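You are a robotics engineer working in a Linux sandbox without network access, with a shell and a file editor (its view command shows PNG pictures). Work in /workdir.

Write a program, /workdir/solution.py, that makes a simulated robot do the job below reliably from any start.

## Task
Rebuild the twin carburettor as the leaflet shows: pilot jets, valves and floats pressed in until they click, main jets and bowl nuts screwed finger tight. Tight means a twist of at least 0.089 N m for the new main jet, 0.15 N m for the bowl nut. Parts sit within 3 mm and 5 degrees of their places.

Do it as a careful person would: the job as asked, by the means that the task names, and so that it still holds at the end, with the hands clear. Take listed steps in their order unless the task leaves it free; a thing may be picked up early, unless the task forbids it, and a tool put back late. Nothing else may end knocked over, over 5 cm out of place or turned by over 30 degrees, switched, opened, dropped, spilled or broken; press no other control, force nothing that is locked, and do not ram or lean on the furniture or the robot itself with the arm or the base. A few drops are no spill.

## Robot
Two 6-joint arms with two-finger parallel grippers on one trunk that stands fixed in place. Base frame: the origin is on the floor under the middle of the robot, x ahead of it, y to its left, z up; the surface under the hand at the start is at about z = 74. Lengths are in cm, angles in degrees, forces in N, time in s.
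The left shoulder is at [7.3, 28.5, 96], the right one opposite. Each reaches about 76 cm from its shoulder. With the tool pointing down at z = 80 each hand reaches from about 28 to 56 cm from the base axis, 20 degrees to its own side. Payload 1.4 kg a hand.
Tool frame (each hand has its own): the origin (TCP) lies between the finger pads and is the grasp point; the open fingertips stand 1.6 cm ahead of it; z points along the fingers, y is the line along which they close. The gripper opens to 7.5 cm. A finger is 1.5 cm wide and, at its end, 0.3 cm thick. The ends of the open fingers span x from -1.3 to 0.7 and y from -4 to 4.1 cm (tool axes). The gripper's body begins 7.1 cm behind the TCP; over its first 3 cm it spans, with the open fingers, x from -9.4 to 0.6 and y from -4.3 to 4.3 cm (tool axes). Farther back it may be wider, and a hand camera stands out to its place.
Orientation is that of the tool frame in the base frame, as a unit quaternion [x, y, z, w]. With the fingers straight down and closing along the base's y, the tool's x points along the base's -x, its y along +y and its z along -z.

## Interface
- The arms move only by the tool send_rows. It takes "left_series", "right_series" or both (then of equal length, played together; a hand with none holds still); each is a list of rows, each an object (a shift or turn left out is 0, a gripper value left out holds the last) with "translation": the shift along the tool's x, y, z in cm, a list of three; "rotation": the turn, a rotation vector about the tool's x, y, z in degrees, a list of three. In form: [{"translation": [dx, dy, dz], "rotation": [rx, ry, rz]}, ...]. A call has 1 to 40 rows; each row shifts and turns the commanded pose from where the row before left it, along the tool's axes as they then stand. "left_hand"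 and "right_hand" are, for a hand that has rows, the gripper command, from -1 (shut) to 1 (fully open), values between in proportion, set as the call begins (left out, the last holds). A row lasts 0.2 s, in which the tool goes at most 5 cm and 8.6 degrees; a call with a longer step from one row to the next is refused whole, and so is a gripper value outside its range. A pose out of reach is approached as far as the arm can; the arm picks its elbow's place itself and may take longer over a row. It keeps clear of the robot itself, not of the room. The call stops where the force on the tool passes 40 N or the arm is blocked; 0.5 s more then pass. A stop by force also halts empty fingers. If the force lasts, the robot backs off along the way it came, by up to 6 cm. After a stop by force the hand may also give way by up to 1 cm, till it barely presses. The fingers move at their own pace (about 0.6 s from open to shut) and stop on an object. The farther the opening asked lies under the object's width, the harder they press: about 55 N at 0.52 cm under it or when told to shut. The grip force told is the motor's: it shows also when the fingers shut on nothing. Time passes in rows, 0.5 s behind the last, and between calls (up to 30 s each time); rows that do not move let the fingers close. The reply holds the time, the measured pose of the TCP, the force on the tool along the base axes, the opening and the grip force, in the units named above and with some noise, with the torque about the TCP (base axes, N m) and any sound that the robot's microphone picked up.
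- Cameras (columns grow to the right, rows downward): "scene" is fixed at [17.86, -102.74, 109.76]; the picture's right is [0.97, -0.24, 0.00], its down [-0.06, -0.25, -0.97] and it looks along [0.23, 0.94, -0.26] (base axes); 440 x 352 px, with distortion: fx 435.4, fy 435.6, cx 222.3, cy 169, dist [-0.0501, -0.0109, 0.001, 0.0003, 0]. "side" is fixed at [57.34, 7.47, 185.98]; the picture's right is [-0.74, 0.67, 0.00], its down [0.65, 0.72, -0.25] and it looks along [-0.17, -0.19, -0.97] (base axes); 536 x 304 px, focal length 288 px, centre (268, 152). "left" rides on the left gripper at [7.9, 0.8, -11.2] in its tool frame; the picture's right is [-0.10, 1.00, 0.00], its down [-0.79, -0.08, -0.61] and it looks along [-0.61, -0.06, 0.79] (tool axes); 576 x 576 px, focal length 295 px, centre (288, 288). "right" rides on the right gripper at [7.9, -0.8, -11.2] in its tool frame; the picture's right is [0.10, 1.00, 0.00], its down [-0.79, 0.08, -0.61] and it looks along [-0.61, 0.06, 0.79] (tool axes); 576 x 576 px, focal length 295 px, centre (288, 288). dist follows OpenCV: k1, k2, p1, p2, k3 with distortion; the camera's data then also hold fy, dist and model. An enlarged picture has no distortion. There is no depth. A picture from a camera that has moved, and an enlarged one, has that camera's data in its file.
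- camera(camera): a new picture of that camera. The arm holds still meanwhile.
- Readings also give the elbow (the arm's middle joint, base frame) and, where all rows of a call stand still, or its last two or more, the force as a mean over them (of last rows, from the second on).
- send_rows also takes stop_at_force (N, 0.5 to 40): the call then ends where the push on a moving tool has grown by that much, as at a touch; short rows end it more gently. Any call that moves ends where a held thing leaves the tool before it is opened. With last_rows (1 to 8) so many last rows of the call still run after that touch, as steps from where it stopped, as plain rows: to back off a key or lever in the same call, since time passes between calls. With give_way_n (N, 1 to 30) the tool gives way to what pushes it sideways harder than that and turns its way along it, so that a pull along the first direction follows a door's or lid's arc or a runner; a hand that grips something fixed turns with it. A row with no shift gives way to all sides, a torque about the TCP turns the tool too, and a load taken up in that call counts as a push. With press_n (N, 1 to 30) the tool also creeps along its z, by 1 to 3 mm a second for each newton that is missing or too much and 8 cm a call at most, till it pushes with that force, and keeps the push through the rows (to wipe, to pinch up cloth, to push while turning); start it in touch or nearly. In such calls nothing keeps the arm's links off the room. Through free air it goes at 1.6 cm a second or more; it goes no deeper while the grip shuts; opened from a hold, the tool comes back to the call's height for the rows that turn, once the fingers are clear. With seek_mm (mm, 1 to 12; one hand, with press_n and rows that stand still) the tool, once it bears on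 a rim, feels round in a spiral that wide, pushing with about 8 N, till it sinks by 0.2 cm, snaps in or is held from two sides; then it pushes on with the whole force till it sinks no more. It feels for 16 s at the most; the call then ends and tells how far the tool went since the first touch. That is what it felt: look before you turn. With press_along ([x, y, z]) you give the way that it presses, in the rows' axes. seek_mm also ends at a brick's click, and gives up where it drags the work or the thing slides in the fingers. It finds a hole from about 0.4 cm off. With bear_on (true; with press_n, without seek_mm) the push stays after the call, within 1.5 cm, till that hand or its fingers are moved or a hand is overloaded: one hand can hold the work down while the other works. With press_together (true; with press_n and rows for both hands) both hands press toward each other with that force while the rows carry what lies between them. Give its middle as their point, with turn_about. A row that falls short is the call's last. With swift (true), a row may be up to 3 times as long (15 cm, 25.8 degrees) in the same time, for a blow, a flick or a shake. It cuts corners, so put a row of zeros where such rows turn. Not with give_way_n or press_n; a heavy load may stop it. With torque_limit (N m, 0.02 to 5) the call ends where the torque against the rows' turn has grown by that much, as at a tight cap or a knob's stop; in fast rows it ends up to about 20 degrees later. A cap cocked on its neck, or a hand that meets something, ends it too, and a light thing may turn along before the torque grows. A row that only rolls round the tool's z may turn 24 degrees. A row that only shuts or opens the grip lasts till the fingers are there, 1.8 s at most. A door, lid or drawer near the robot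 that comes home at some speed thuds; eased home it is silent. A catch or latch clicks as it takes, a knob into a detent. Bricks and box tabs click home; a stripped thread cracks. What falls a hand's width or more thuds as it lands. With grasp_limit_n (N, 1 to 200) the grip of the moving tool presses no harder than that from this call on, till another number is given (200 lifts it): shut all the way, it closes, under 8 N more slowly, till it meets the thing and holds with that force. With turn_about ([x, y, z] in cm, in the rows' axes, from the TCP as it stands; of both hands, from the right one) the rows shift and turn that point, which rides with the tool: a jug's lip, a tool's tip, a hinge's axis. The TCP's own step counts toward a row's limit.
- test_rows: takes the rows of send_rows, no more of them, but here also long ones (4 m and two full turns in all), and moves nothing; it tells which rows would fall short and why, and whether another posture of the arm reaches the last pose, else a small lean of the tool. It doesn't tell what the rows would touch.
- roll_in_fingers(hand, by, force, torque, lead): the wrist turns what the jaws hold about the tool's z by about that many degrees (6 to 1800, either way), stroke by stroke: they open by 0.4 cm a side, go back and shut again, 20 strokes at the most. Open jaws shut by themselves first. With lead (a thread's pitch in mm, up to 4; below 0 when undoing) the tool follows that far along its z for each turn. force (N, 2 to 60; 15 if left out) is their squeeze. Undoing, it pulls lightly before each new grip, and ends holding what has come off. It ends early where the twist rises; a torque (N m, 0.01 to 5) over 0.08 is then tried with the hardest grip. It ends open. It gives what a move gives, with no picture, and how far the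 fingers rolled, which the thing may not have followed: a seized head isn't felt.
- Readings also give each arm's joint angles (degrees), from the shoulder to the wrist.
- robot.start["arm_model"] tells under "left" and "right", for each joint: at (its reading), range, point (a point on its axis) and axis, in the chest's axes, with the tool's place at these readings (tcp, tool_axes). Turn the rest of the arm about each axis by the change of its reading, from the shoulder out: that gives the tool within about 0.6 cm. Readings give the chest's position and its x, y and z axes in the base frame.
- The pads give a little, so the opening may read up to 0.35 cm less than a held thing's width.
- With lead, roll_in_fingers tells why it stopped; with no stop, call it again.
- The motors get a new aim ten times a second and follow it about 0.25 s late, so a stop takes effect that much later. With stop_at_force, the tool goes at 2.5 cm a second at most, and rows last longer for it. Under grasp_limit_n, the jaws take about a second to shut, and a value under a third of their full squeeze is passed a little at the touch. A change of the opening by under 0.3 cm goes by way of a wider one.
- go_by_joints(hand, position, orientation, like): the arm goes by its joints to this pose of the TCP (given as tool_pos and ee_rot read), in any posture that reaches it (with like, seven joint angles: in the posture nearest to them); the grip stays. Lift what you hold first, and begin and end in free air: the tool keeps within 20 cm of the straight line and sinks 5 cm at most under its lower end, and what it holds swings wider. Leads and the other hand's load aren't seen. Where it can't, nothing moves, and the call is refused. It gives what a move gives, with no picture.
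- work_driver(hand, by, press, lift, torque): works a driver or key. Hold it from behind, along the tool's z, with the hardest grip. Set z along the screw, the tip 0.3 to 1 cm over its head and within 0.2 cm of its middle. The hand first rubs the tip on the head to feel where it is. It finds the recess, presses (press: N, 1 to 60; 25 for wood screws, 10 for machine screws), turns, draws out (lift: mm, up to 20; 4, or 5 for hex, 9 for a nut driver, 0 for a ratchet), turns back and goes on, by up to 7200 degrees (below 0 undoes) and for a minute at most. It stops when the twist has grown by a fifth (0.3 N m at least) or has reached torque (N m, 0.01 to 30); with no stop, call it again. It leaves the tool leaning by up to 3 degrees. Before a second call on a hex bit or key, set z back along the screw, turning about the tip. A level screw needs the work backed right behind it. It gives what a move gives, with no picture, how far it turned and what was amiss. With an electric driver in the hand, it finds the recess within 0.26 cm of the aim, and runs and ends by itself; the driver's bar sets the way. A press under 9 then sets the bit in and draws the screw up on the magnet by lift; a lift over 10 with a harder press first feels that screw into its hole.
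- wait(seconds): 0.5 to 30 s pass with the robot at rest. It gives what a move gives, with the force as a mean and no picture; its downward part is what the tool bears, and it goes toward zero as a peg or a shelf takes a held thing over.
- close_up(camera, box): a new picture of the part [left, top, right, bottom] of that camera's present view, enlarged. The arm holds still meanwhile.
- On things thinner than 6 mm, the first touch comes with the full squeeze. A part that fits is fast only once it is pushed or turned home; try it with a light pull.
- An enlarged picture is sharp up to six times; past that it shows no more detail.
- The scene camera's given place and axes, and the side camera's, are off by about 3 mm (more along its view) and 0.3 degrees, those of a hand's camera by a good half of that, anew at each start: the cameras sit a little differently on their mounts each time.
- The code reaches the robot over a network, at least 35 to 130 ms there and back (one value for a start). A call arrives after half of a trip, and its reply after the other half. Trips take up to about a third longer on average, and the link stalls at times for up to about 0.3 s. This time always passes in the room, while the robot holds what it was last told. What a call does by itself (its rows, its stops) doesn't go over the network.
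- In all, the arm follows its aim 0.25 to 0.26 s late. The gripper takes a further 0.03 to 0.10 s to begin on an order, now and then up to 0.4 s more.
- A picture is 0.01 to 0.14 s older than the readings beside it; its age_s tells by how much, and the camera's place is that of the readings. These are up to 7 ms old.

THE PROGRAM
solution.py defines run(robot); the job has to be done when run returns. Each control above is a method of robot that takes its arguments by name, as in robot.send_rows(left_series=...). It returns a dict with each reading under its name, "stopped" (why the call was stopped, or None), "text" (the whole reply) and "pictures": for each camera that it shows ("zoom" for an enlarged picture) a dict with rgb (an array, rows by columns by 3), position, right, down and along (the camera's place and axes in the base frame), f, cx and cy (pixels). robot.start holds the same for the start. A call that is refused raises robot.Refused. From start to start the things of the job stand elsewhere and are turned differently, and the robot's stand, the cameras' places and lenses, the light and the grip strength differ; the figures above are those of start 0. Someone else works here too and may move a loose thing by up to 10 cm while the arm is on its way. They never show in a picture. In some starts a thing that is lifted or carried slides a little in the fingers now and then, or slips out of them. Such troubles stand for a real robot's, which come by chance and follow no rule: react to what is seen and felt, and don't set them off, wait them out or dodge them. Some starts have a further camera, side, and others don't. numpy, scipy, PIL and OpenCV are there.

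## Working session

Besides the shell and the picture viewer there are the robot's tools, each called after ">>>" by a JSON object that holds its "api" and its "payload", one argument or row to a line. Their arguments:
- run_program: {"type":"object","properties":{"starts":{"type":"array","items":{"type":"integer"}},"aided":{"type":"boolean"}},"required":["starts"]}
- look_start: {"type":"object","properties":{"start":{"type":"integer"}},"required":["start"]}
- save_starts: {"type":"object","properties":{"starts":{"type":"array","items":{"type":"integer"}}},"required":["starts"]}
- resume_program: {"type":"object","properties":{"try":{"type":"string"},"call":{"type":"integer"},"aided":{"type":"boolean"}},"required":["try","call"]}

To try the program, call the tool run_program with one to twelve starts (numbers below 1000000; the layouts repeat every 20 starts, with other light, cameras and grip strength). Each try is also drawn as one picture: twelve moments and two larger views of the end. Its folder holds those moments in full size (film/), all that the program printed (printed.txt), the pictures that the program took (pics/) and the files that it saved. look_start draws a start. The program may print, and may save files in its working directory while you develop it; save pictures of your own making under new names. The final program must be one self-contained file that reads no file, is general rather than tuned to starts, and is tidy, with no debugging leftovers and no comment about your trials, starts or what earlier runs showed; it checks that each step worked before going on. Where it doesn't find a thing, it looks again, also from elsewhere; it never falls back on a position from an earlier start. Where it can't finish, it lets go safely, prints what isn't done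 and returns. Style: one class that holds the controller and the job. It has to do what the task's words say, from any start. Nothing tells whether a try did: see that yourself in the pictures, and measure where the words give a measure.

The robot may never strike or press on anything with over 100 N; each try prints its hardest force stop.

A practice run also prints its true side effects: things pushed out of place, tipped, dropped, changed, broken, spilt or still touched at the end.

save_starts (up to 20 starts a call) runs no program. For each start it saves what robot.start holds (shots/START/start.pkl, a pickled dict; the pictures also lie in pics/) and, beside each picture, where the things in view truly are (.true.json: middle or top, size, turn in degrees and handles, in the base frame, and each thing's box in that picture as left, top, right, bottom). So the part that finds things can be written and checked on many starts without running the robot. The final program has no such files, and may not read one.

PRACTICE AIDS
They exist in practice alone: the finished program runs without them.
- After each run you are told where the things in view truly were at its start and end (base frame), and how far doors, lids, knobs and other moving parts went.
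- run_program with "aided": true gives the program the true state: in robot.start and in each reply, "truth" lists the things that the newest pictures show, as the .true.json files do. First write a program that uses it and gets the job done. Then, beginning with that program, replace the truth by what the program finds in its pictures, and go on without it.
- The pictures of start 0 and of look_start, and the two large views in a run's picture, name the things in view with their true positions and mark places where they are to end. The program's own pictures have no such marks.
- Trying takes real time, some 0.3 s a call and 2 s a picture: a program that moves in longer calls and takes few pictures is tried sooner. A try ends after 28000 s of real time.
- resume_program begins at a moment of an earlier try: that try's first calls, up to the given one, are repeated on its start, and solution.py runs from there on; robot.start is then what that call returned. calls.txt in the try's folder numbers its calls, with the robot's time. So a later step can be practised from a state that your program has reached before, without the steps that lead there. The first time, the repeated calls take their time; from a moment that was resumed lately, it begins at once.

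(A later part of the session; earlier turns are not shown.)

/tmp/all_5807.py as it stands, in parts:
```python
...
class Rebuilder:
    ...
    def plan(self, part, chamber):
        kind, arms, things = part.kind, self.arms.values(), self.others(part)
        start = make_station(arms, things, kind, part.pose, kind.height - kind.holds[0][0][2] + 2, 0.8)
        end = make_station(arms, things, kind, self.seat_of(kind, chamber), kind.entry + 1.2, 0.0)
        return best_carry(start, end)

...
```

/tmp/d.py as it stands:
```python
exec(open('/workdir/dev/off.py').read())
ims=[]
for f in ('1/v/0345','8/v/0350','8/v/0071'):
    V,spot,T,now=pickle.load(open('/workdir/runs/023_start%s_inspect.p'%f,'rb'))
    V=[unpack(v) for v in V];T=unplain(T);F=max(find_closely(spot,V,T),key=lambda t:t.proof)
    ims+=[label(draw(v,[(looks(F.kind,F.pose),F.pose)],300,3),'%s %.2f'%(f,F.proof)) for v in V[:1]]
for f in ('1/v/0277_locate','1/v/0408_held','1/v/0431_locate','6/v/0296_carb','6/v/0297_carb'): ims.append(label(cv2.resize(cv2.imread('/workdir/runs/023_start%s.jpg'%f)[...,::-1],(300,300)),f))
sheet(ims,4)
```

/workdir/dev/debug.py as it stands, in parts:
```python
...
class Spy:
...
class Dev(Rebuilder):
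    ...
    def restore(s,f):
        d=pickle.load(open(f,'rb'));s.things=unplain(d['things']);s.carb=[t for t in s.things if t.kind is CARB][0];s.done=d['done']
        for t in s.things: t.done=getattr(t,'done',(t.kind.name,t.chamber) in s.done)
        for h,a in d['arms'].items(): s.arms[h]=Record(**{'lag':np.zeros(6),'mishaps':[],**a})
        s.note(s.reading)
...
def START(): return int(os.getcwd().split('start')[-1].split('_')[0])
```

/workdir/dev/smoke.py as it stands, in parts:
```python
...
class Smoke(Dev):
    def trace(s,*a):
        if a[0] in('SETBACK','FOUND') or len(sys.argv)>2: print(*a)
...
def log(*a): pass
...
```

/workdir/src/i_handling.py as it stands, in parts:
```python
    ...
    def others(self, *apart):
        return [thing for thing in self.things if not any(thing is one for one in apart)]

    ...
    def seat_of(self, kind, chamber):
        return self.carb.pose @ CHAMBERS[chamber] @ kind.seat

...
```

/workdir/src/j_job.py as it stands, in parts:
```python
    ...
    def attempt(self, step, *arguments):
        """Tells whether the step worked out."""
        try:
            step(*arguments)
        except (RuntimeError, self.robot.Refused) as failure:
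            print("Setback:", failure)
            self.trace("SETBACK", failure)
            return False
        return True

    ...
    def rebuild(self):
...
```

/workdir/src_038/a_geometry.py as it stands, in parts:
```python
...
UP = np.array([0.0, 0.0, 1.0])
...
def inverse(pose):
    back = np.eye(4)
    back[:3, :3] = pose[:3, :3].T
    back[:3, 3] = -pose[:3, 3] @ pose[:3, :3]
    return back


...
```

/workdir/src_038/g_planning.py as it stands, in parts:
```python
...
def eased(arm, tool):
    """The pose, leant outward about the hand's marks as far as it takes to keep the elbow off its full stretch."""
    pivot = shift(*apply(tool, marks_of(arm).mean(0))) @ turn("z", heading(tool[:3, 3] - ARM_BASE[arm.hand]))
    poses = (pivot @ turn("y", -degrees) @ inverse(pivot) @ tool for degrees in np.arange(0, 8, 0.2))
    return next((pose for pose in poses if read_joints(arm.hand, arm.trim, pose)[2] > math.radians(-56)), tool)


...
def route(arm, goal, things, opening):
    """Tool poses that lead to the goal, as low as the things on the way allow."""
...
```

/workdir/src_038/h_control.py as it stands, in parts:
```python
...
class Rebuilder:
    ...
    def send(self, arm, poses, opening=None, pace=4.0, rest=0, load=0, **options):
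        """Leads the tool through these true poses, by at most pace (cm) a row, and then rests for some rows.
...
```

```bash
cd /workdir && cat > dev/x_slip.py <<'E'
import traceback
RESUME=None;MAXFAILS=60;UNTIL=2100
L={'float valve':0,'float':2,'gasket':2,'bowl':2};SM={'emulsion tube':1,'pilot jet':1,'float valve':1}
PLANS={100:L,101:{'gasket':3,'bowl':3},102:L,105:{'float valve':0,'float':3,'gasket':3},109:L,107:SM,110:{'float valve':3},113:{'pilot jet':2,'emulsion tube':2},118:{'emulsion tube':0,'main jet':0,'gasket':0,'bowl':1,'bowl nut':3}}
class Clumsy(Dev):
    def slip(s,arm,poses):
        s.left[s.step]-=1;s.send(arm,poses,arm.held.width+.8,rest=2);log('DROP',s.step,(inverse(s.seat_of(arm.held.kind,s.step[1]))@arm.tool@arm.held.grip)[:3,3]);s.send(arm,[],0,rest=2);s.bad=0
        raise RuntimeError('dropped on purpose')
    def due(s,arm):
        return arm.held and arm.held.chamber is None and arm.held.kind.name==s.step[0] and s.left.setdefault(s.step,s.plan[s.step[0]])>0 and s.going
    def bring(s,arm,at,pose):
        s.going=at is seat_station;s.when=s.rnd.uniform(.45,1.2)
        try: super().bring(arm,at,pose)
        except: s.going=False;raise
    def travel(s,arm,goal,opening=None):
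        if s.due(arm) and s.when<1.05:
            R=route(arm,eased(arm,goal),s.others(arm.held),arm.opening);k=min(len(R)-1,int(len(R)*s.when));s.send(arm,R[:k]);s.slip(arm,R[k:k+1])
        super().travel(arm,goal,opening)
    def lower(s,arm,*a):
        if s.due(arm): s.going=False;s.slip(arm,[])
        return super().lower(arm,*a)
    def steps_left(s): return [x for x in super().steps_left() if x[0].name in s.plan and (x[0].name,x[1]) not in s.skipped]
    def do_step(s,kind,ch,n):
        if s.reading['clock']>UNTIL: raise Exception('too late')
        s.bad=s.bad+1 if n else 0
        if s.bad>3: log('GIVE UP',kind.name,ch);s.skipped+=[(kind.name,0),(kind.name,1)];return
        return super().do_step(kind,ch,s.bad)
def run(robot):
    s=Clumsy(Spy(robot,int(RESUME.split('state_')[1][:4]) if RESUME else 0));s.done=[];s.plan=PLANS[START()];s.left={};s.skipped=[];s.going=False;s.bad=0;s.rnd=np.random.default_rng(START())
    try:
        if RESUME: s.restore(RESUME)
        s.rebuild()
    except Exception: log('CRASH',traceback.format_exc())
    s.trace('END',len(set(s.done)),'cpu',time.process_time(),'mem',resource.getrusage(0).ru_maxrss//1024)
E
sed -i 's/print("Setback:", failure)/print("Setback:", failure)/' src/j_job.py
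python dev/build.py dev/x_slip.py; python dev/lint.py; timeout 500 python dev/smoke.py 0 2>&1 | tail -c 300
cat >> dev/x_slip.py <<'E'
_print=print
def print(*a,**k):
    if k or a[0]!='Setback:': _print(*a,**k)
E
python dev/build.py dev/x_slip.py
```

```text
2428 lines
unused __getattr__
unused from_truth
unused yaw_of
t [l 29/0.84>30/0.16 c11]; float [r 10/0.96>10/0.24 c6]; gasket [l 30/0.65>30/-0.03 c11]; gasket [r 10/0.77>10/-0.03 c8]; bowl [l 35/1.24>35/0.33 c8]; bowl [r 11/1.32>10/0.41 c5]; bowl nut [l 30/1.50>30/0.24 c6]; bowl nut [r 20/1.50>20/0.26 c4]; The carburettor is rebuilt.
0 411 calls 103.318389005
2431 lines
```

>>> {"api": "run_program", "payload": {
  "starts": [100,101,102,105,109,107,110,113,118],
  "aided": true
}}

```text
start 100: the program ran to its end; ended at 178 s after 92 calls; force stops 0; side effects: none; picture: runs/039_start100/film.png
truly, at the start (base frame, cm): twin carburettor middle [48.5, -12.5, 80.2], turned -84.0 degrees; emulsion tube middle [34.5, -1.5, 75.6], turned 40.0 degrees; bowl gasket middle [52.8, 9.0, 75.9], turned -90.0 degrees; carburettor bowl middle [52.8, 19.0, 76.5], turned -90.0 degrees; emulsion tube middle [42.3, -45.9, 76.4], turned -88.0 degrees; bowl gasket middle [51.5, -41.1, 75.9], turned -89.0 degrees; carburettor bowl middle [51.3, -31.1, 76.5], turned -89.0 degrees; new main jet middle [37.2, 16.2, 77.5], turned -90.0 degrees; new pilot jet middle [44.2, 25.9, 75.1], turned 86.0 degrees; float valve middle [33.0, 2.1, 74.9], turned -16.0 degrees; carburettor float middle [53.0, 32.1, 75.2], turned 165.0 degrees; bowl nut middle [31.1, 23.2, 75.9], turned -47.0 degrees; new main jet middle [35.7, -34.2, 77.5], turned -89.0 degrees; new pilot jet middle [32.8, -49.2, 75.1], turned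 151.0 degrees; float valve middle [31.0, -31.7, 74.9], turned -65.0 degrees; carburettor float middle [33.9, -10.6, 75.2], turned -166.0 degrees
truly, at the end (base frame, cm): twin carburettor middle [48.5, -12.5, 80.2], turned -84.0 degrees; emulsion tube middle [34.5, -1.5, 75.6], turned 40.0 degrees; bowl gasket middle [52.8, 9.0, 75.9], turned -90.0 degrees; carburettor bowl middle [52.8, 19.0, 76.5], turned -90.0 degrees; emulsion tube middle [42.3, -45.9, 76.4], turned -88.0 degrees; bowl gasket middle [51.5, -41.1, 75.9], turned -89.0 degrees; carburettor bowl middle [51.3, -31.1, 76.5], turned -89.0 degrees; new main jet middle [37.2, 16.2, 77.5], turned -90.0 degrees; new pilot jet middle [44.2, 25.9, 75.1], turned 86.0 degrees; float valve middle [49.6, -6.8, 84.8], turned -35.0 degrees; carburettor float middle [53.0, 32.1, 75.2], turned 165.0 degrees; bowl nut middle [31.1, 23.2, 75.9], turned -47.0 degrees; new main jet middle [35.7, -34.2, 77.5], turned -89.0 degrees; float valve middle [31.0, -31.7, 74.9], turned -65.0 degrees; carburettor float middle [33.9, -10.6, 75.2], turned -166.0 degrees; bowl nut middle [50.0, -54.6, 75.9], turned 91.0 degrees

start 101: the program ran to its end; ended at 1948 s after 985 calls; force stops 0; side effects: none; picture: runs/039_start101/film.png
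truly, at the start (base frame, cm): twin carburettor middle [47.2, -1.5, 80.2], turned -98.0 degrees; emulsion tube middle [26.4, 2.2, 75.6], turned 69.0 degrees; bowl gasket middle [47.8, 19.0, 75.9], turned -90.0 degrees; carburettor bowl middle [51.7, 35.6, 76.3], turned -177.0 degrees; emulsion tube middle [26.9, 12.8, 75.6], turned -176.0 degrees; bowl gasket middle [47.8, -31.0, 75.9], turned -90.0 degrees; carburettor bowl middle [47.8, -21.0, 76.5], turned -90.0 degrees; new main jet middle [32.2, 26.2, 77.5], turned -90.0 degrees; new pilot jet middle [27.7, 34.6, 75.1], turned -110.0 degrees; float valve middle [31.4, 5.9, 74.9], turned 146.0 degrees; carburettor float middle [40.3, 29.9, 76.0], turned 29.0 degrees; bowl nut middle [29.3, -3.9, 75.9], turned 84.0 degrees; new main jet middle [32.2, -23.8, 77.5], turned -90.0 degrees; new pilot jet middle [37.0, -13.9, 75.1], turned 106.0 degrees; float valve middle [26.7, -32.1, 74.9], turned -56.0 degrees; carburettor float middle [31.7, -43.4, 75.2], turned -136.0 degrees
truly, at the end (base frame, cm): twin carburettor middle [47.2, -1.5, 80.2], turned -98.0 degrees; emulsion tube middle [26.4, 2.2, 75.6], turned 69.0 degrees; bowl gasket middle [48.1, 3.9, 84.9], turned -98.0 degrees; carburettor bowl middle [48.0, 4.0, 86.7], turned 82.0 degrees; emulsion tube middle [26.9, 12.8, 75.6], turned -176.0 degrees; bowl gasket middle [51.6, -8.3, 81.1], turned -115.0 degrees; carburettor bowl middle [40.1, -20.1, 76.5], turned -138.0 degrees; new main jet middle [32.2, 26.2, 77.5], turned -90.0 degrees; new pilot jet middle [27.7, 34.6, 75.1], turned -110.0 degrees; float valve middle [31.4, 5.9, 74.9], turned 146.0 degrees; carburettor float middle [40.3, 29.9, 76.0], turned 29.0 degrees; bowl nut middle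 [29.3, -3.9, 75.9], turned 84.0 degrees; new main jet middle [32.2, -23.8, 77.5], turned -90.0 degrees; new pilot jet middle [37.0, -13.9, 75.1], turned 106.0 degrees; float valve middle [26.7, -32.1, 74.9], turned -56.0 degrees; carburettor float middle [31.7, -43.4, 75.2], turned -136.0 degrees
The carburettor is rebuilt.

start 102: the program ran to its end; ended at 165 s after 88 calls; force stops 0; side effects: none; picture: runs/039_start102/film.png
truly, at the start (base frame, cm): twin carburettor middle [44.1, -6.5, 80.2], turned 69.0 degrees; emulsion tube middle [22.0, 18.2, 75.6], turned 144.0 degrees; bowl gasket middle [42.8, 14.0, 75.9], turned -90.0 degrees; carburettor bowl middle [30.4, 36.9, 75.7], turned -70.0 degrees; emulsion tube middle [34.4, -43.9, 75.6], turned 176.0 degrees; bowl gasket middle [42.8, -36.0, 75.9], turned -90.0 degrees; carburettor bowl middle [42.8, -26.0, 76.5], turned -90.0 degrees; new main jet middle [27.2, 21.2, 77.5], turned -90.0 degrees; new pilot jet middle [30.1, -4.0, 75.1], turned -13.0 degrees; float valve middle [23.5, 22.7, 74.9], turned -20.0 degrees; carburettor float middle [28.4, 3.2, 75.2], turned 36.0 degrees; bowl nut middle [30.9, 24.8, 76.7], turned 162.0 degrees; new main jet middle [27.2, -28.8, 77.5], turned -90.0 degrees; new pilot jet middle [29.7, -10.6, 75.1], turned 164.0 degrees; float valve middle [37.8, -46.1, 74.9], turned 123.0 degrees; carburettor float middle [33.0, -26.0, 76.0], turned -90.0 degrees
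truly, at the end (base frame, cm): twin carburettor middle [44.1, -6.5, 80.2], turned 69.0 degrees; emulsion tube middle [22.0, 18.2, 75.6], turned 144.0 degrees; bowl gasket middle [42.8, 14.0, 75.9], turned -90.0 degrees; carburettor bowl middle [30.4, 36.9, 75.7], turned -70.0 degrees; emulsion tube middle [34.4, -43.9, 75.6], turned 176.0 degrees; bowl gasket middle [42.8, -36.0, 75.9], turned -90.0 degrees; carburettor bowl middle [42.8, -26.0, 76.5], turned -90.0 degrees; new main jet middle [27.2, 21.2, 77.5], turned -90.0 degrees; new pilot jet middle [30.1, -4.0, 75.1], turned -13.0 degrees; float valve middle [23.5, 22.7, 74.9], turned -20.0 degrees; carburettor float middle [28.4, 3.2, 75.2], turned 36.0 degrees; bowl nut middle [30.9, 24.8, 76.7], turned 162.0 degrees; new pilot jet middle [29.7, -10.6, 75.1], turned 164.0 degrees; float valve middle [40.6, -11.0, 84.8], turned 81.0 degrees; carburettor float middle [33.0, -26.0, 76.0], turned -90.0 degrees; bowl nut middle [25.4, -12.1, 75.9], turned 2.0 degrees

start 105: the program ran to its end; ended at 167 s after 85 calls; force stops 0; side effects: none; picture: runs/039_start105/film.png
truly, at the start (base frame, cm): twin carburettor middle [47.5, -9.8, 80.2], turned -83.0 degrees; emulsion tube middle [31.7, 26.6, 75.6], turned -132.0 degrees; bowl gasket middle [47.8, 9.0, 75.9], turned -90.0 degrees; carburettor bowl middle [51.8, 24.1, 76.4], turned -179.0 degrees; emulsion tube middle [37.4, -13.7, 75.6], turned 171.0 degrees; bowl gasket middle [48.8, -40.6, 75.9], turned -94.0 degrees; carburettor bowl middle [50.5, -27.7, 76.5], turned 100.0 degrees; new main jet middle [32.2, 16.2, 77.5], turned -90.0 degrees; new pilot jet middle [38.8, 27.9, 75.1], turned 147.0 degrees; float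 valve middle [36.6, -3.3, 74.9], turned -7.0 degrees; carburettor float middle [38.1, 19.0, 76.0], turned -90.0 degrees; bowl nut middle [31.3, -12.9, 75.9], turned 104.0 degrees; new main jet middle [33.6, -32.4, 77.5], turned -94.0 degrees; new pilot jet middle [26.4, -33.3, 75.1], turned 152.0 degrees; float valve middle [38.3, -50.9, 74.9], turned -17.0 degrees; carburettor float middle [39.6, -30.0, 76.0], turned -94.0 degrees
truly, at the end (base frame, cm): twin carburettor middle [47.5, -9.8, 80.2], turned -83.0 degrees; emulsion tube middle [31.7, 26.6, 75.6], turned -132.0 degrees; bowl gasket middle [47.8, 9.0, 75.9], turned -90.0 degrees; carburettor bowl middle [51.8, 24.1, 76.4], turned -179.0 degrees; emulsion tube middle [37.4, -13.7, 75.6], turned 171.0 degrees; bowl gasket middle [48.8, -40.6, 75.9], turned -94.0 degrees; carburettor bowl middle [50.5, -27.7, 76.5], turned 100.0 degrees; new main jet middle [32.2, 16.2, 77.5], turned -90.0 degrees; new pilot jet middle [38.8, 27.9, 75.1], turned 147.0 degrees; float valve middle [48.5, -4.1, 84.8], turned -48.0 degrees; carburettor float middle [38.1, 19.0, 76.0], turned -90.0 degrees; bowl nut middle [31.3, -12.9, 75.9], turned 104.0 degrees; new main jet middle [33.6, -32.4, 77.5], turned -94.0 degrees; new pilot jet middle [26.4, -33.3, 75.1], turned 152.0 degrees; float valve middle [38.3, -50.9, 74.9], turned -17.0 degrees; carburettor float middle [39.6, -30.0, 76.0], turned -94.0 degrees

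start 109: the program ran to its end; ended at 171 s after 87 calls; force stops 0; side effects: none; picture: runs/039_start109/film.png
truly, at the start (base frame, cm): twin carburettor middle [39.8, 3.4, 80.2], turned -177.0 degrees; emulsion tube middle [30.3, 13.7, 76.7], turned -109.0 degrees; bowl gasket middle [47.6, 17.3, 75.9], turned -92.0 degrees; carburettor bowl middle [41.9, 40.1, 75.7], turned -40.0 degrees; emulsion tube middle [29.2, -16.0, 75.6], turned 96.0 degrees; bowl gasket middle [47.8, -31.0, 75.9], turned -90.0 degrees; carburettor bowl middle [47.6, -11.8, 76.2], turned 60.0 degrees; new main jet middle [32.4, 25.2, 77.5], turned -92.0 degrees; new pilot jet middle [26.7, 19.6, 75.1], turned -52.0 degrees; float valve middle [36.8, 28.8, 75.7], turned -1.0 degrees; carburettor float middle [49.1, 24.7, 76.0], turned 85.0 degrees; bowl nut middle [37.4, 23.9, 76.7], turned 23.0 degrees; new main jet middle [32.2, -23.8, 77.5], turned -90.0 degrees; new pilot jet middle [36.7, -6.0, 75.1], turned 140.0 degrees; float valve middle [37.4, -25.6, 75.7], turned 51.0 degrees; carburettor float middle [31.2, -38.0, 75.6], turned 103.0 degrees
truly, at the end (base frame, cm): twin carburettor middle [39.8, 3.4, 80.2], turned -177.0 degrees; emulsion tube middle [30.3, 13.7, 76.7], turned -109.0 degrees; bowl gasket middle [47.6, 17.3, 75.9], turned -92.0 degrees; carburettor bowl middle [41.9, 40.1, 75.7], turned -40.0 degrees; emulsion tube middle [29.2, -16.0, 75.6], turned 96.0 degrees; bowl gasket middle [47.8, -31.0, 75.9], turned -90.0 degrees; carburettor bowl middle [47.6, -11.8, 76.2], turned 60.0 degrees; new main jet middle [32.4, 25.2, 77.5], turned -92.0 degrees; new pilot jet middle [26.7, 19.6, 75.1], turned -52.0 degrees; float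 valve middle [36.8, 28.8, 75.7], turned -1.0 degrees; carburettor float middle [49.1, 24.7, 76.0], turned 85.0 degrees; bowl nut middle [37.4, 23.9, 76.7], turned 23.0 degrees; float valve middle [45.4, 2.0, 84.8], turned -160.0 degrees; carburettor float middle [31.2, -38.0, 75.6], turned 103.0 degrees; bowl nut middle [30.9, -7.3, 75.9], turned 146.0 degrees; carburettor parts board middle [42.1, 22.6, 75.7], turned -92.0 degrees

start 107: the program ran to its end; ended at 1721 s after 852 calls; force stops 0; side effects: none; picture: runs/039_start107/film.png
truly, at the start (base frame, cm): twin carburettor middle [41.0, -6.0, 80.2], turned -90.0 degrees; emulsion tube middle [32.2, 10.4, 76.4], turned -70.0 degrees; bowl gasket middle [42.8, 14.0, 75.9], turned -90.0 degrees; carburettor bowl middle [33.0, 30.5, 76.3], turned 82.0 degrees; emulsion tube middle [35.5, -25.1, 76.4], turned -136.0 degrees; bowl gasket middle [42.8, -36.0, 75.9], turned -90.0 degrees; carburettor bowl middle [46.5, -24.7, 76.5], turned 149.0 degrees; new main jet middle [27.2, 21.2, 77.5], turned -90.0 degrees; new pilot jet middle [46.2, 7.3, 75.1], turned -138.0 degrees; float valve middle [22.9, 20.3, 74.9], turned 72.0 degrees; carburettor float middle [27.4, 5.1, 75.2], turned -168.0 degrees; bowl nut middle [34.4, 19.1, 76.7], turned -107.0 degrees; new main jet middle [27.2, -28.8, 77.5], turned -90.0 degrees; new pilot jet middle [42.0, -42.1, 75.1], turned 106.0 degrees; float valve middle [22.4, -29.2, 74.9], turned 61.0 degrees; carburettor float middle [38.5, -49.5, 75.2], turned 135.0 degrees
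truly, at the end (base frame, cm): twin carburettor middle [41.0, -6.0, 80.2], turned -90.0 degrees; emulsion tube middle [41.0, -0.5, 85.7], turned -130.0 degrees; bowl gasket middle [42.9, 14.2, 75.9], turned -91.0 degrees; carburettor bowl middle [33.0, 30.5, 76.3], turned 82.0 degrees; emulsion tube middle [45.9, -17.8, 74.5], turned 94.0 degrees; bowl gasket middle [42.8, -36.0, 75.9], turned -90.0 degrees; carburettor bowl middle [46.5, -24.7, 76.5], turned 149.0 degrees; new main jet middle [27.2, 21.2, 77.5], turned -90.0 degrees; new pilot jet middle [39.2, -0.5, 85.3], turned 138.0 degrees; float valve middle [42.7, -0.5, 84.8], turned 61.0 degrees; carburettor float middle [27.4, 5.1, 75.2], turned -168.0 degrees; bowl nut middle [34.4, 19.1, 76.7], turned -107.0 degrees; new main jet middle [27.2, -28.8, 77.5], turned -90.0 degrees; new pilot jet middle [39.2, -11.5, 85.3], turned 93.0 degrees; float valve middle [42.7, -11.5, 84.8], turned 82.0 degrees; carburettor float middle [38.5, -49.5, 75.2], turned 135.0 degrees

start 110: the program ran to its end; ended at 2014 s after 802 calls; force stops 0; side effects: none; picture: runs/039_start110/film.png
truly, at the start (base frame, cm): twin carburettor middle [46.2, 0.5, 80.2], turned -89.0 degrees; emulsion tube middle [37.8, 20.9, 76.4], turned -87.0 degrees; bowl gasket middle [47.8, 19.0, 75.9], turned -90.0 degrees; carburettor bowl middle [50.6, 36.4, 76.3], turned 9.0 degrees; emulsion tube middle [50.5, -25.0, 76.4], turned 57.0 degrees; bowl gasket middle [47.8, -31.0, 75.9], turned -90.0 degrees; carburettor bowl middle [47.8, -17.4, 76.5], turned 93.0 degrees; new main jet middle [32.2, 26.2, 77.5], turned -90.0 degrees; new pilot jet middle [28.2, 37.8, 75.1], turned -158.0 degrees;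 float valve middle [36.8, 26.4, 75.7], turned -31.0 degrees; carburettor float middle [35.8, 39.9, 75.2], turned -123.0 degrees; bowl nut middle [32.5, -1.9, 75.9], turned -152.0 degrees; new main jet middle [32.2, -23.8, 77.5], turned -90.0 degrees; new pilot jet middle [26.2, 4.9, 75.1], turned 155.0 degrees; float valve middle [29.8, -7.7, 74.9], turned 108.0 degrees; carburettor float middle [48.1, -44.0, 75.2], turned -163.0 degrees
truly, at the end (base frame, cm): twin carburettor middle [46.2, 0.5, 80.2], turned -89.0 degrees; emulsion tube middle [37.8, 20.9, 76.4], turned -87.0 degrees; bowl gasket middle [47.8, 19.0, 75.9], turned -90.0 degrees; carburettor bowl middle [50.6, 36.4, 76.3], turned 9.0 degrees; emulsion tube middle [50.5, -25.0, 76.4], turned 57.0 degrees; bowl gasket middle [47.8, -31.0, 75.9], turned -90.0 degrees; carburettor bowl middle [47.8, -17.4, 76.5], turned 93.0 degrees; new main jet middle [32.2, 26.2, 77.5], turned -90.0 degrees; new pilot jet middle [28.2, 37.8, 75.1], turned -158.0 degrees; carburettor float middle [35.8, 39.9, 75.2], turned -123.0 degrees; bowl nut middle [32.5, -1.9, 75.9], turned -152.0 degrees; new main jet middle [32.2, -23.8, 77.5], turned -90.0 degrees; new pilot jet middle [26.2, 4.9, 75.1], turned 155.0 degrees; float valve middle [41.9, -0.1, 75.7], turned 17.0 degrees; carburettor float middle [48.1, -44.0, 75.2], turned -163.0 degrees; bowl nut middle [34.4, -41.5, 75.9], turned 19.0 degrees
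The carburettor is rebuilt.

start 113: the program ran to its end; ended at 2416 s after 961 calls; force stops 0; side effects: none; picture: runs/039_start113/film.png
truly, at the start (base frame, cm): twin carburettor middle [42.2, -0.8, 80.2], turned -88.0 degrees; emulsion tube middle [29.6, 22.8, 76.4], turned 140.0 degrees; bowl gasket middle [42.8, 19.0, 75.9], turned -90.0 degrees; carburettor bowl middle [43.6, 35.1, 76.4], turned -167.0 degrees; emulsion tube middle [27.9, -40.3, 75.6], turned -113.0 degrees; bowl gasket middle [41.2, -30.3, 75.9], turned -85.0 degrees; carburettor bowl middle [40.2, -20.3, 76.5], turned -85.0 degrees; new main jet middle [27.2, 26.2, 77.5], turned -90.0 degrees; new pilot jet middle [24.7, 12.4, 75.1], turned -112.0 degrees; float valve middle [36.5, 34.9, 74.9], turned -167.0 degrees; carburettor float middle [26.6, 40.4, 75.2], turned -96.0 degrees; bowl nut middle [27.6, 6.4, 75.9], turned -72.0 degrees; new main jet middle [25.0, -24.5, 77.5], turned -85.0 degrees; new pilot jet middle [35.5, -39.1, 75.1], turned 143.0 degrees; float valve middle [30.7, -29.6, 75.7], turned -83.0 degrees; carburettor float middle [25.7, -0.1, 75.2], turned 107.0 degrees
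truly, at the end (base frame, cm): twin carburettor middle [42.2, -0.8, 80.2], turned -88.0 degrees; emulsion tube middle [42.1, 4.7, 85.7], turned -87.0 degrees; bowl gasket middle [42.8, 19.0, 75.9], turned -90.0 degrees; carburettor bowl middle [43.6, 35.1, 76.4], turned -167.0 degrees; emulsion tube middle [43.1, -14.1, 74.9], turned -106.0 degrees; bowl gasket middle [41.2, -30.3, 75.9], turned -85.0 degrees; carburettor bowl middle [40.2, -20.3, 76.5], turned -85.0 degrees; new pilot jet middle [38.9, 5.8, 84.4], turned 8.0 degrees; float valve middle [36.5, 34.9, 74.9], turned -167.0 degrees; carburettor float middle [26.6, 40.4, 75.2], turned -96.0 degrees; bowl nut middle [27.6, 6.4, 75.9], turned -72.0 degrees; carburettor float middle [25.7, -0.1, 75.2], turned 107.0 degrees; bowl nut middle [26.6, -7.2, 75.9], turned -114.0 degrees; carburettor leaflet middle [62.8, 9.1, 87.3], turned -95.0 degrees; carburettor parts board middle [37.0, 24.0, 75.7], turned -90.0 degrees; fallen leaf middle [25.5, 54.2, 74.2], turned -125.0 degrees
truly, parts that move: choke knob slides from 0 (shut) to 13 (open) mm: 0 at the start, 0 to 0 on the way, 0 at the end; throttle lever turns from 0 (shut) to 75 (open) degrees: -0 at the start, -0 to -0 on the way, -0 at the end; idle screw turns from 0 (shut) to 540 (open) degrees: 180 at the start, 180 to 180 on the way, 180 at the end

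start 118: the program ran to its end; ended at 2106 s after 1209 calls; force stops 0; side effects: none; picture: runs/039_start118/film.png
truly, at the start (base frame, cm): twin carburettor middle [42.6, -10.9, 80.2], turned -87.0 degrees; emulsion tube middle [26.7, -7.9, 75.6], turned -46.0 degrees; bowl gasket middle [43.3, 8.5, 75.9], turned -91.0 degrees; carburettor bowl middle [46.8, 20.2, 76.5], turned -58.0 degrees; emulsion tube middle [32.8, -0.8, 75.6], turned 93.0 degrees; bowl gasket middle [42.8, -41.0, 75.9], turned -90.0 degrees; carburettor bowl middle [42.8, -31.0, 76.5], turned -90.0 degrees; new main jet middle [27.8, 15.9, 77.5], turned -91.0 degrees; new pilot jet middle [32.0, 12.6, 75.9], turned 166.0 degrees; float valve middle [35.0, 15.3, 75.7], turned 62.0 degrees; carburettor float middle [33.5, 32.5, 75.2], turned -99.0 degrees; bowl nut middle [22.1, 21.6, 75.9], turned -139.0 degrees; new main jet middle [27.2, -33.8, 77.5], turned -90.0 degrees; new pilot jet middle [27.4, -24.5, 75.1], turned -34.0 degrees; carburettor float middle [24.7, -17.0, 75.2], turned 130.0 degrees; bowl nut middle [36.2, -51.3, 75.9], turned 145.0 degrees
truly, at the end (base frame, cm): twin carburettor middle [42.6, -10.9, 80.2], turned -87.0 degrees; bowl gasket middle [42.4, -5.4, 84.9], turned -87.0 degrees; carburettor bowl middle [42.4, -5.4, 86.7], turned -87.0 degrees; bowl gasket middle [42.8, -16.5, 84.9], turned -87.0 degrees; carburettor bowl middle [42.8, -16.4, 86.7], turned -88.0 degrees; carburettor float middle [33.5, 32.5, 75.2], turned -99.0 degrees; bowl nut middle [42.3, -5.4, 87.7], turned -67.0 degrees; new pilot jet middle [27.4, -24.5, 75.1], turned -34.0 degrees; float valve middle [23.6, -44.9, 74.9], turned -5.0 degrees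; carburettor float middle [24.7, -17.0, 75.2], turned 130.0 degrees; bowl nut middle [42.8, -16.4, 87.7], turned -106.0 degrees; fallen leaf middle [25.5, 44.2, 74.2], turned -125.0 degrees; fallen leaf middle [32.0, 53.0, 74.2], turned 153.0 degrees; carburettor parts board middle [36.9, -36.1, 75.7], turned -90.0 degrees; sweet wrapper middle [53.3, 35.9, 74.0], its own corners [[51.1, 35.6, 74.0], [54.9, 34.5, 74.0], [55.5, 36.2, 74.0], [51.7, 37.4, 74.0]], 100% lying open; carburettor parts board middle [37.5, 13.6, 75.7], turned -91.0 degrees
truly, parts that move: choke knob slides from 0 (shut) to 13 (open) mm: 0 at the start, 0 to 0 on the way, 0 at the end
The carburettor is rebuilt.
```

```bash
cd /workdir; tail -4 runs/039_start100/log.txt | cut -c1-200; for s in 101 107 110 113 118; do echo "== $s"; grep -E "SETBACK|CRASH|DROP|GIVE|Error|END|FOUND|PLAN|DONE" runs/039_start$s/log.txt | grep -v "on purpose" | sed 's/  */ /g;s/\[\[.*//;s/ cpu.*//' | cut -c1-150; done
```

```text
                                                ^^^^^^^^^
AttributeError: 'NoneType' object has no attribute 'kind'

92 t177 END 0 cpu 68.52 mem 247
== 101
54 t104 FOUND [] []
54 t104 PLAN [47.2 18.6 75.9] up 1.00 [l 10/0.69>10/-0.03 c9 @[47.2 3.4 84.9]]
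DROP ('gasket', 0) [ 0.08 -0.08 2.08]
91 t179 PLAN [ 46.5 -31.6 75.8] up 1.00 [r 10/0.70>10/-0.03 c8 @[45.5 -7.4 84.9]]
DROP ('gasket', 1) [8.65 3.46 3.75]
185 t335 FOUND [] []
185 t335 PLAN [ 47.5 -19.4 77.2] up 0.84 [l 22/0.10>35/0.04 c15 @[47.1 18.6 75.9]] [l 30/0.66>30/-0.03 c10 @[45.5 -7.5 84.9]]
205 t395 SETBACK stopped in row 28 (left hand): the held thing left the tool; the commanded pose is now the measured one
275 t519 FOUND [] []
275 t519 PLAN [47.9 18.1 75.9] up 1.00 [l 30/0.54>30/-0.03 c11 @[45.5 -7.5 84.9]]
DROP ('gasket', 1) [-2.52 0.84 4.15]
358 t696 FOUND ['gasket'] []
358 t696 SETBACK no gasket is to be seen
424 t838 FOUND [] []
424 t838 PLAN [47.7 -2.8 85.1] up 1.00 [r 30/-0.12>30/-0.03 c19 @[45.5 -7.5 84.9]]
430 t875 SETBACK something holds the hand up
433 t879 PLAN [47.8 -2.9 85.1] up 1.00 [l 35/-0.09>35/-0.03 c18 @[45.5 -7.5 84.9]]
DROP ('gasket', 1) [ 0.06 -0.06 3.99]
517 t1034 FOUND ['gasket'] []
517 t1034 SETBACK no gasket is to be seen
583 t1178 FOUND ['gasket'] []
583 t1178 SETBACK no gasket is to be seen
649 t1318 FOUND ['gasket'] []
649 t1318 SETBACK no gasket is to be seen
GIVE UP gasket 1
650 t1318 PLAN [51.3 35.1 76.3] up 0.99 [l 24/1.13>30/1.04 c5 @[47.2 3.4 85.1]]
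DROP ('bowl', 0) [0.08 0.02 1.77]
677 t1379 PLAN [ 46.7 -21.6 76.5] up 1.00 [r 10/1.36>10/1.50 c2 @[45.5 -7.3 85.1]]
DROP ('bowl', 1) [ 0.03 -0.03 1.9 ]
719 t1442 PLAN [ 40.4 -21.4 76.5] up 1.00 [r 29/1.26>30/1.27 c4 @[45.6 -7.5 85.1]]
DROP ('bowl', 1) [ 5.69 -1.3 4.69]
804 t1588 FOUND ['gasket'] []
804 t1588 PLAN [ 39.1 -28. 76.7] up -1.00 [r 14/1.50>10/1.50 c8 @[ 40.3 -21.4 78.3]] [r 65/-0.06>-57/0.92 c29 @[ 39.3 -20.4 79.3]] [r 30/1.33>30/1.23 
824 t1645 PLAN [ 40.3 -21.3 76.6] up -1.00 [r 65/-0.01>-57/0.92 c28 @[ 39.3 -20.4 79.3]] [r 30/1.33>30/1.23 c4 @[45.5 -7.5 85. ]]
842 t1676 SETBACK the bowl lies awkwardly in the fingers
911 t1803 FOUND ['gasket'] []
911 t1803 PLAN [ 39.1 -39.8 75.7] up -1.00 [r 20/1.50>20/1.50 c8 @[ 40.3 -21.5 78.3]] [r 65/-0.06>-57/0.79 c29 @[ 37.6 -41. 78.5]] [r 30/1.31>30/1.50 
933 t1859 PLAN [ 40.6 -21.4 76.6] up -1.00 [r 65/0.00>-57/0.79 c28 @[ 37.6 -41. 78.5]] [r 30/1.31>30/1.50 c4 @[45.5 -7.5 85.1]]
949 t1886 SETBACK the bowl lies awkwardly in the fingers
965 t1914 PLAN [ 38.8 -40.2 75.9] up -1.00 [r 20/1.50>20/1.50 c8 @[ 40.3 -21.5 78.3]] [r 65/-0.06>-57/0.34 c30 @[ 40.3 -23. 79.3]] [r 30/1.33>30/1.50 
981 t1939 SETBACK stopped in row 4 (right hand): the held thing left the tool; the commanded pose is now the measured one
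GIVE UP bowl 1
985 t1948 END 0
== 107
54 t99 FOUND [] []
54 t99 PLAN [31.6 10.6 76.4] up 1.00 [l 10/1.50>10/0.10 c4 @[40.4 -0.3 84.1]]
DROP ('emulsion tube', 0) [-0.01 -0.08 3.74]
142 t276 FOUND ['emulsion tube'] 
146 t314 PLAN [43.2 9.7 75.2] up 0.06 [l 47/0.03>-40/-0.06 c26 @[40.4 -0.3 84. ]]
187 t384 DONE emulsion tube 0
187 t384 PLAN [ 34.8 -25. 76.4] up 1.00 [r 10/1.50>10/0.10 c4 @[ 40.5 -11.3 84.2]]
DROP ('emulsion tube', 1) [ 2.15 -0.23 3.45]
275 t522 FOUND ['emulsion tube'] 
279 t560 PLAN [ 45.2 -17.7 74.6] up 0.02 [r 11/0.04>14/0.24 c18 @[ 34.7 -24.7 75.2]] [r -26/0.12>60/-0.03 c17 @[ 40.4 -11.3 84.1]]
299 t610 SETBACK something holds the hand up
355 t706 FOUND ['emulsion tube'] 
359 t744 PLAN [ 45.3 -17.8 74.4] up 0.09 [r -19/-0.13>70/-0.01 c42 @[ 40.4 -11.3 84.1]]
374 t780 SETBACK something holds the hand up
377 t784 PLAN [ 45.2 -17.7 74.5] up 0.08 [r -19/0.01>70/-0.01 c40 @[ 40.4 -11.3 84.1]]
393 t814 SETBACK something holds the hand up
GIVE UP emulsion tube 1
396 t817 PLAN [45.6 7.4 75. ] up 1.00 [l 10/0.43>10/0.22 c4 @[38.6 -0.3 84.2]]
DROP ('pilot jet', 0) [0.21 0. 3.59]
431 t885 PLAN [38.9 0.7 85.2] up 1.00 [r 10/0.12>10/0.22 c5 @[38.6 -0.3 84.2]]
457 t920 DONE pilot jet 0
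457 t920 PLAN [ 41.2 -42. 75.1] up 1.00 [r 10/0.73>10/0.25 c4 @[ 38.6 -11.3 84.2]]
DROP ('pilot jet', 1) [16.42 4.32 -0.01]
541 t1058 FOUND ['pilot jet', 'emulsion tube'] 
549 t1107 PLAN [ 41.6 -30.1 74.9] up -0.03 [r 42/-0.15>-50/1.01 c26 @[ 26.6 -35.2 77.4]] [r 10/1.36>10/0.25 c3 @[ 38.6 -11.3 84.2]]
576 t1164 PLAN [ 26.6 -34.9 78.5] up 1.00 [r 10/1.40>10/0.25 c3 @[ 38.6 -11.3 84.2]]
608 t1199 DONE pilot jet 1
608 t1199 PLAN [22.3 20.6 74.8] up 1.00 [l 10/0.94>10/0.07 c6 @[42.1 -0.3 84. ]]
DROP ('float valve', 0) [-8.82 -6.46 3.78]
696 t1382 FOUND ['emulsion tube'] 
700 t1420 PLAN [35. 9.4 75.6] up 1.00 [l 10/1.11>10/0.07 c6 @[42.1 -0.3 84. ]]
736 t1494 DONE float valve 0
736 t1494 PLAN [ 21.7 -29. 74.8] up 1.00 [r 10/0.72>10/0.11 c6 @[ 42. -11.3 84.1]]
DROP ('float valve', 1) [10.46 -8.2 5.93]
819 t1644 FOUND ['emulsion tube'] 
823 t1678 PLAN [ 32.9 -22.6 75.6] up 1.00 [r 10/1.07>10/0.11 c5 @[ 42.1 -11.3 84. ]]
CRASH Traceback (most recent call last):
AttributeError: 'NoneType' object has no attribute 'kind'
852 t1721 END 4
== 110
54 t103 FOUND ['bowl nut'] 
58 t139 PLAN [35.8 27.4 75.6] up 1.00 [l 10/0.98>10/0.11 c5 @[47.3 7.2 84.1]]
DROP ('float valve', 0) [ 0.04 -0.01 1.14]
150 t320 FOUND ['bowl nut', 'float valve'] 
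254 t641 PLAN [29.6 -7. 74.9] up 1.00 [l 10/1.12>10/0.11 c5 @[47.3 7.2 84.1]]
DROP ('float valve', 0) [ 2.52 -2.09 3.69]
341 t796 FOUND ['bowl nut', 'float valve'] 
450 t1134 SETBACK no float valve is to be seen
518 t1256 FOUND ['bowl nut', 'float valve'] 
587 t1457 SETBACK no float valve is to be seen
655 t1581 FOUND ['bowl nut', 'float valve'] 
800 t2007 SETBACK no float valve is to be seen
GIVE UP float valve 0
802 t2014 END 0
== 113
54 t100 FOUND [] []
54 t100 PLAN [28.7 22.9 76.4] up 1.00 [l 0/0.52>0/0.13 c6 @[41.3 4.9 84.2]]
DROP ('emulsion tube', 0) [-9.36 -2.95 0.59]
135 t266 FOUND [] []
135 t266 PLAN [37.2 15.4 76.4] up 1.00 [l 10/1.12>10/0.10 c4 @[41.3 4.9 84.2]]
DROP ('emulsion tube', 0) [-5.33 -1.16 2.49]
218 t431 FOUND ['emulsion tube'] 
223 t478 PLAN [36.2 11.7 74.5] up 0.06 [l 36/0.08>-50/-0.09 c22 @[41.3 4.9 84.2]]
252 t535 DONE emulsion tube 0
252 t535 PLAN [ 27.5 -40.2 75.7] up 1.00 [r 10/1.50>10/0.10 c4 @[41.7 -6.2 84.2]]
DROP ('emulsion tube', 1) [2.88 0.72 3.06]
333 t673 FOUND ['emulsion tube'] 
441 t1054 SETBACK no emulsion tube is to be seen
509 t1183 FOUND ['emulsion tube'] 
578 t1433 SETBACK no emulsion tube is to be seen
646 t1553 FOUND ['emulsion tube'] 
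788 t2011 SETBACK no emulsion tube is to be seen
GIVE UP emulsion tube 1
791 t2017 PLAN [23.9 12.5 75.1] up 1.00 [l 10/1.16>10/0.22 c4 @[39.5 4.8 84.3]]
DROP ('pilot jet', 0) [-1.48 -4.08 4. ]
879 t2165 FOUND ['pilot jet', 'emulsion tube'] 
917 t2312 PLAN [29.8 11. 74.4] up 0.05 [l 23/0.07>20/0.11 c8 @[31.6 27.3 75.2]] [r 55/0.11>-35/0.20 c19 @[39.5 4.8 84.3]]
942 t2373 PLAN [31.6 26. 75.3] up 0.03 [r 48/0.06>-40/0.18 c20 @[39.5 4.8 84.3]]
DROP ('pilot jet', 0) [-1.63 -0.61 4.47]
CRASH Traceback (most recent call last):
961 t2416 END 1
== 118
54 t97 FOUND [] []
54 t97 PLAN [31.8 -0.6 75.6] up 1.00 [r 10/0.88>10/0.10 c4 @[41.3 -5.1 84.1]]
84 t162 DONE emulsion tube 0
84 t162 PLAN [25.7 -7.8 75.6] up 1.00 [r 10/1.50>10/0.10 c4 @[ 42. -16.2 84.2]]
116 t196 DONE emulsion tube 1
116 t196 PLAN [26.5 16.1 77.5] up 1.00 [r 10/0.12>10/0.12 c7 @[41.4 -5.2 86.7]]
224 t362 DONE main jet 0
224 t362 PLAN [ 26.5 -33.8 77.6] up 1.00 [r 10/0.14>10/0.13 c6 @[ 41.9 -16.2 86.7]]
346 t556 DONE main jet 1
346 t556 PLAN [42.2 8.9 75.9] up 1.00 [l 20/0.63>20/-0.03 c9 @[41.3 -5.3 84.8]]
375 t593 DONE gasket 0
375 t593 PLAN [ 42.2 -40.9 75.8] up 1.00 [r 10/0.67>10/-0.03 c8 @[ 42. -16.2 84.9]]
410 t631 DONE gasket 1
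410 t631 PLAN [45.5 20.6 76.4] up 1.00 [l 21/1.16>20/1.13 c5 @[41.3 -5.3 85. ]]
DROP ('bowl', 0) [-0.01 0. 4.12]
442 t687 PLAN [41.2 -5.4 87.8] up 1.00 [r 12/0.29>10/0.12 c10 @[27.3 -6.1 74. ]] [r 10/1.41>10/1.26 c4 @[41.4 -5.1 85.4]]
465 t721 PLAN [27.5 -5.9 75.8] up 1.00 [r 10/1.42>10/1.26 c4 @[41.4 -5.1 85.4]]
498 t758 DONE bowl 0
498 t758 PLAN [ 42.2 -30.8 76.4] up 1.00 [r 11/1.22>10/1.27 c4 @[ 41.9 -16.3 85. ]]
DROP ('bowl', 1) [-0.01 -0.06 1.62]
529 t792 PLAN [20.7 21.7 75.9] up 1.00 [r 40/0.08>40/0.26 c13 @[41.3 -5.2 85.7]]
DROP ('bowl nut', 0) [-17.01 -7.66 3. ]
618 t937 FOUND ['bowl nut', 'pilot jet'] 
653 t1066 PLAN [36.2 14.2 75.8] up 0.13 [l -22/0.32>60/0.27 c13 @[41.4 -5.1 85.7]]
DROP ('bowl nut', 0) [0.06 0.07 3.17]
777 t1264 DONE bowl nut 0
777 t1264 PLAN [ 35.7 -51.3 76. ] up 1.00 [r 10/1.50>10/0.28 c3 @[ 41.9 -16.2 85.8]]
DROP ('bowl nut', 1) [0.08 0.12 3.96]
860 t1398 FOUND ['bowl nut', 'pilot jet'] 
868 t1453 PLAN [ 45. -32.4 76. ] up 0.12 [r -28/0.41>55/0.25 c12 @[ 42. -16.2 85.7]]
DROP ('bowl nut', 1) [2.22 2. 7.18]
956 t1600 FOUND ['bowl nut', 'pilot jet'] 
964 t1644 PLAN [ 48.1 -25. 75.1] up 0.12 [r 2/-0.09>2/1.00 c10 @[ 27.3 -13. 74.9]] [r -33/0.66>50/0.27 c11 @[ 42. -16.1 85.6]]
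988 t1688 PLAN [ 27.4 -10.8 75. ] up 0.12 [r -28/0.62>55/0.25 c12 @[ 42. -16.1 85.6]]
DROP ('bowl nut', 1) [0.03 0.33 5.78]
1075 t1828 FOUND ['bowl nut', 'pilot jet'] 
1084 t1883 PLAN [53. 4.4 75.1] up 0.14 [r -32/-0.09>50/0.26 c25 @[ 42. -16.1 85.7]]
1208 t2101 DONE bowl nut 1
1209 t2106 END 9
```

```bash
cd /workdir && cat dev/off.py dev/t_spots.py; ls runs/039_start1{01,10,13}/v/*survey*
```

```text
import os,sys,glob
for k in('OMP','OPENBLAS'): os.environ[k+'_NUM_THREADS']='1'
import re
_s=''
for _f in sorted(glob.glob('/workdir/src/*.py')): _s+=re.sub(r'^from [a-z]_\w+ import \*\n','',open(_f).read(),flags=re.M)+'\n'
_s+=open('/workdir/dev/debug.py').read();open('/tmp/all_%d.py'%os.getpid(),'w').write(_s);exec(compile(_s,'/tmp/all_%d.py'%os.getpid(),'exec'))
def unpack(d):
    v=Record(**d);v.rgb=np.ascontiguousarray(cv2.imdecode(v.jpg,1)[...,::-1]);v.cache={};v.screens=[(hand_shape(round(v.opening,1)),v.tool,.05)];return v
def survey(s):
    d=pickle.load(open(sorted(glob.glob(f'/workdir/runs/*_start{s}/survey.p'))[-1],'rb'));d['views']=[unpack(v) for v in d['views']];return Record(**d)
def draw(v,items,size=576,crop=False):
    P=[outline(s,p,v,[*v.screens,*[(a,b,-.03) for a,b in items if b is not p]],most=700).pixels for s,p in items];A=np.vstack(P+[np.zeros((0,2))])
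    lo,w=np.zeros(2),v.rgb.shape[1]
    if crop and len(A)>3: w=max(np.ptp(A,axis=0))*1.25*crop;lo=(A.min(0)+A.max(0))/2-w/2
    k=size/w;im=cv2.warpAffine(v.rgb,np.array([[k,0,-k*lo[0]],[0,k,-k*lo[1]]]),(size,size),flags=cv2.INTER_CUBIC)
    for pts,c in zip(P,[(255,0,0),(0,255,0),(0,128,255),(255,0,255),(0,255,255)]*9):
        for p in (pts-lo)*k: cv2.circle(im,(int(round(p[0]*8)),int(round(p[1]*8))),5,c,-1,cv2.LINE_AA,3)
    return np.ascontiguousarray(im[::-1,::-1])
def label(im,t): cv2.putText(im,str(t),(3,14),0,.45,(0,0,0),3);cv2.putText(im,str(t),(3,14),0,.45,(255,255,0),1);return im
def sheet(ims,cols,out='/workdir/pics/m.jpg'):
    ims=list(ims);ims+=[ims[0]*0]*(-len(ims)%cols)
    cv2.imwrite(out,np.vstack([np.hstack(ims[i:i+cols]) for i in range(0,len(ims),cols)])[...,::-1],[cv2.IMWRITE_JPEG_QUALITY,90])
exec(open('/workdir/dev/off.py').read())
for a in sys.argv[1:]:
    r,s,n=a.split(':');f=sorted(glob.glob('/workdir/runs/%s_start%s/v/*_survey.p'%(r,s)))[int(n)]
    V,T,truth,drops=pickle.load(open(f,'rb'));V=[unpack(v) for v in V];T=[t for t in unplain(T) if t.kind.seat is None or t.chamber is not None]
    for v in V: prepare(v)
    spots=find_things(V,T);print(a,[k.name for k in missing(T)],len(spots))
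    for t in truth:
        k=NAMES.get(t['name'])
        if k and k.lying and 70<t['centre'][2]<84 and not any(x.kind is k and length((middle_of(x)-t['centre'])[:2])<2 for x in T):
            print('  ',k.name,t['centre'],[(i,x.round(1)) for i,x in enumerate(spots) if length((x-t['centre'])[:2])<2.2])
runs/039_start101/v/0185_survey.p
runs/039_start101/v/0275_survey.p
runs/039_start101/v/0358_survey.p
runs/039_start101/v/0424_survey.p
runs/039_start101/v/0517_survey.p
runs/039_start101/v/0583_survey.p
runs/039_start101/v/0649_survey.p
runs/039_start101/v/0804_survey.p
runs/039_start101/v/0911_survey.p
runs/039_start110/v/0150_survey.p
runs/039_start110/v/0341_survey.p
runs/039_start110/v/0518_survey.p
runs/039_start110/v/0655_survey.p
runs/039_start113/v/0135_survey.p
runs/039_start113/v/0218_survey.p
runs/039_start113/v/0333_survey.p
runs/039_start113/v/0509_survey.p
runs/039_start113/v/0646_survey.p
runs/039_start113/v/0879_survey.p
```

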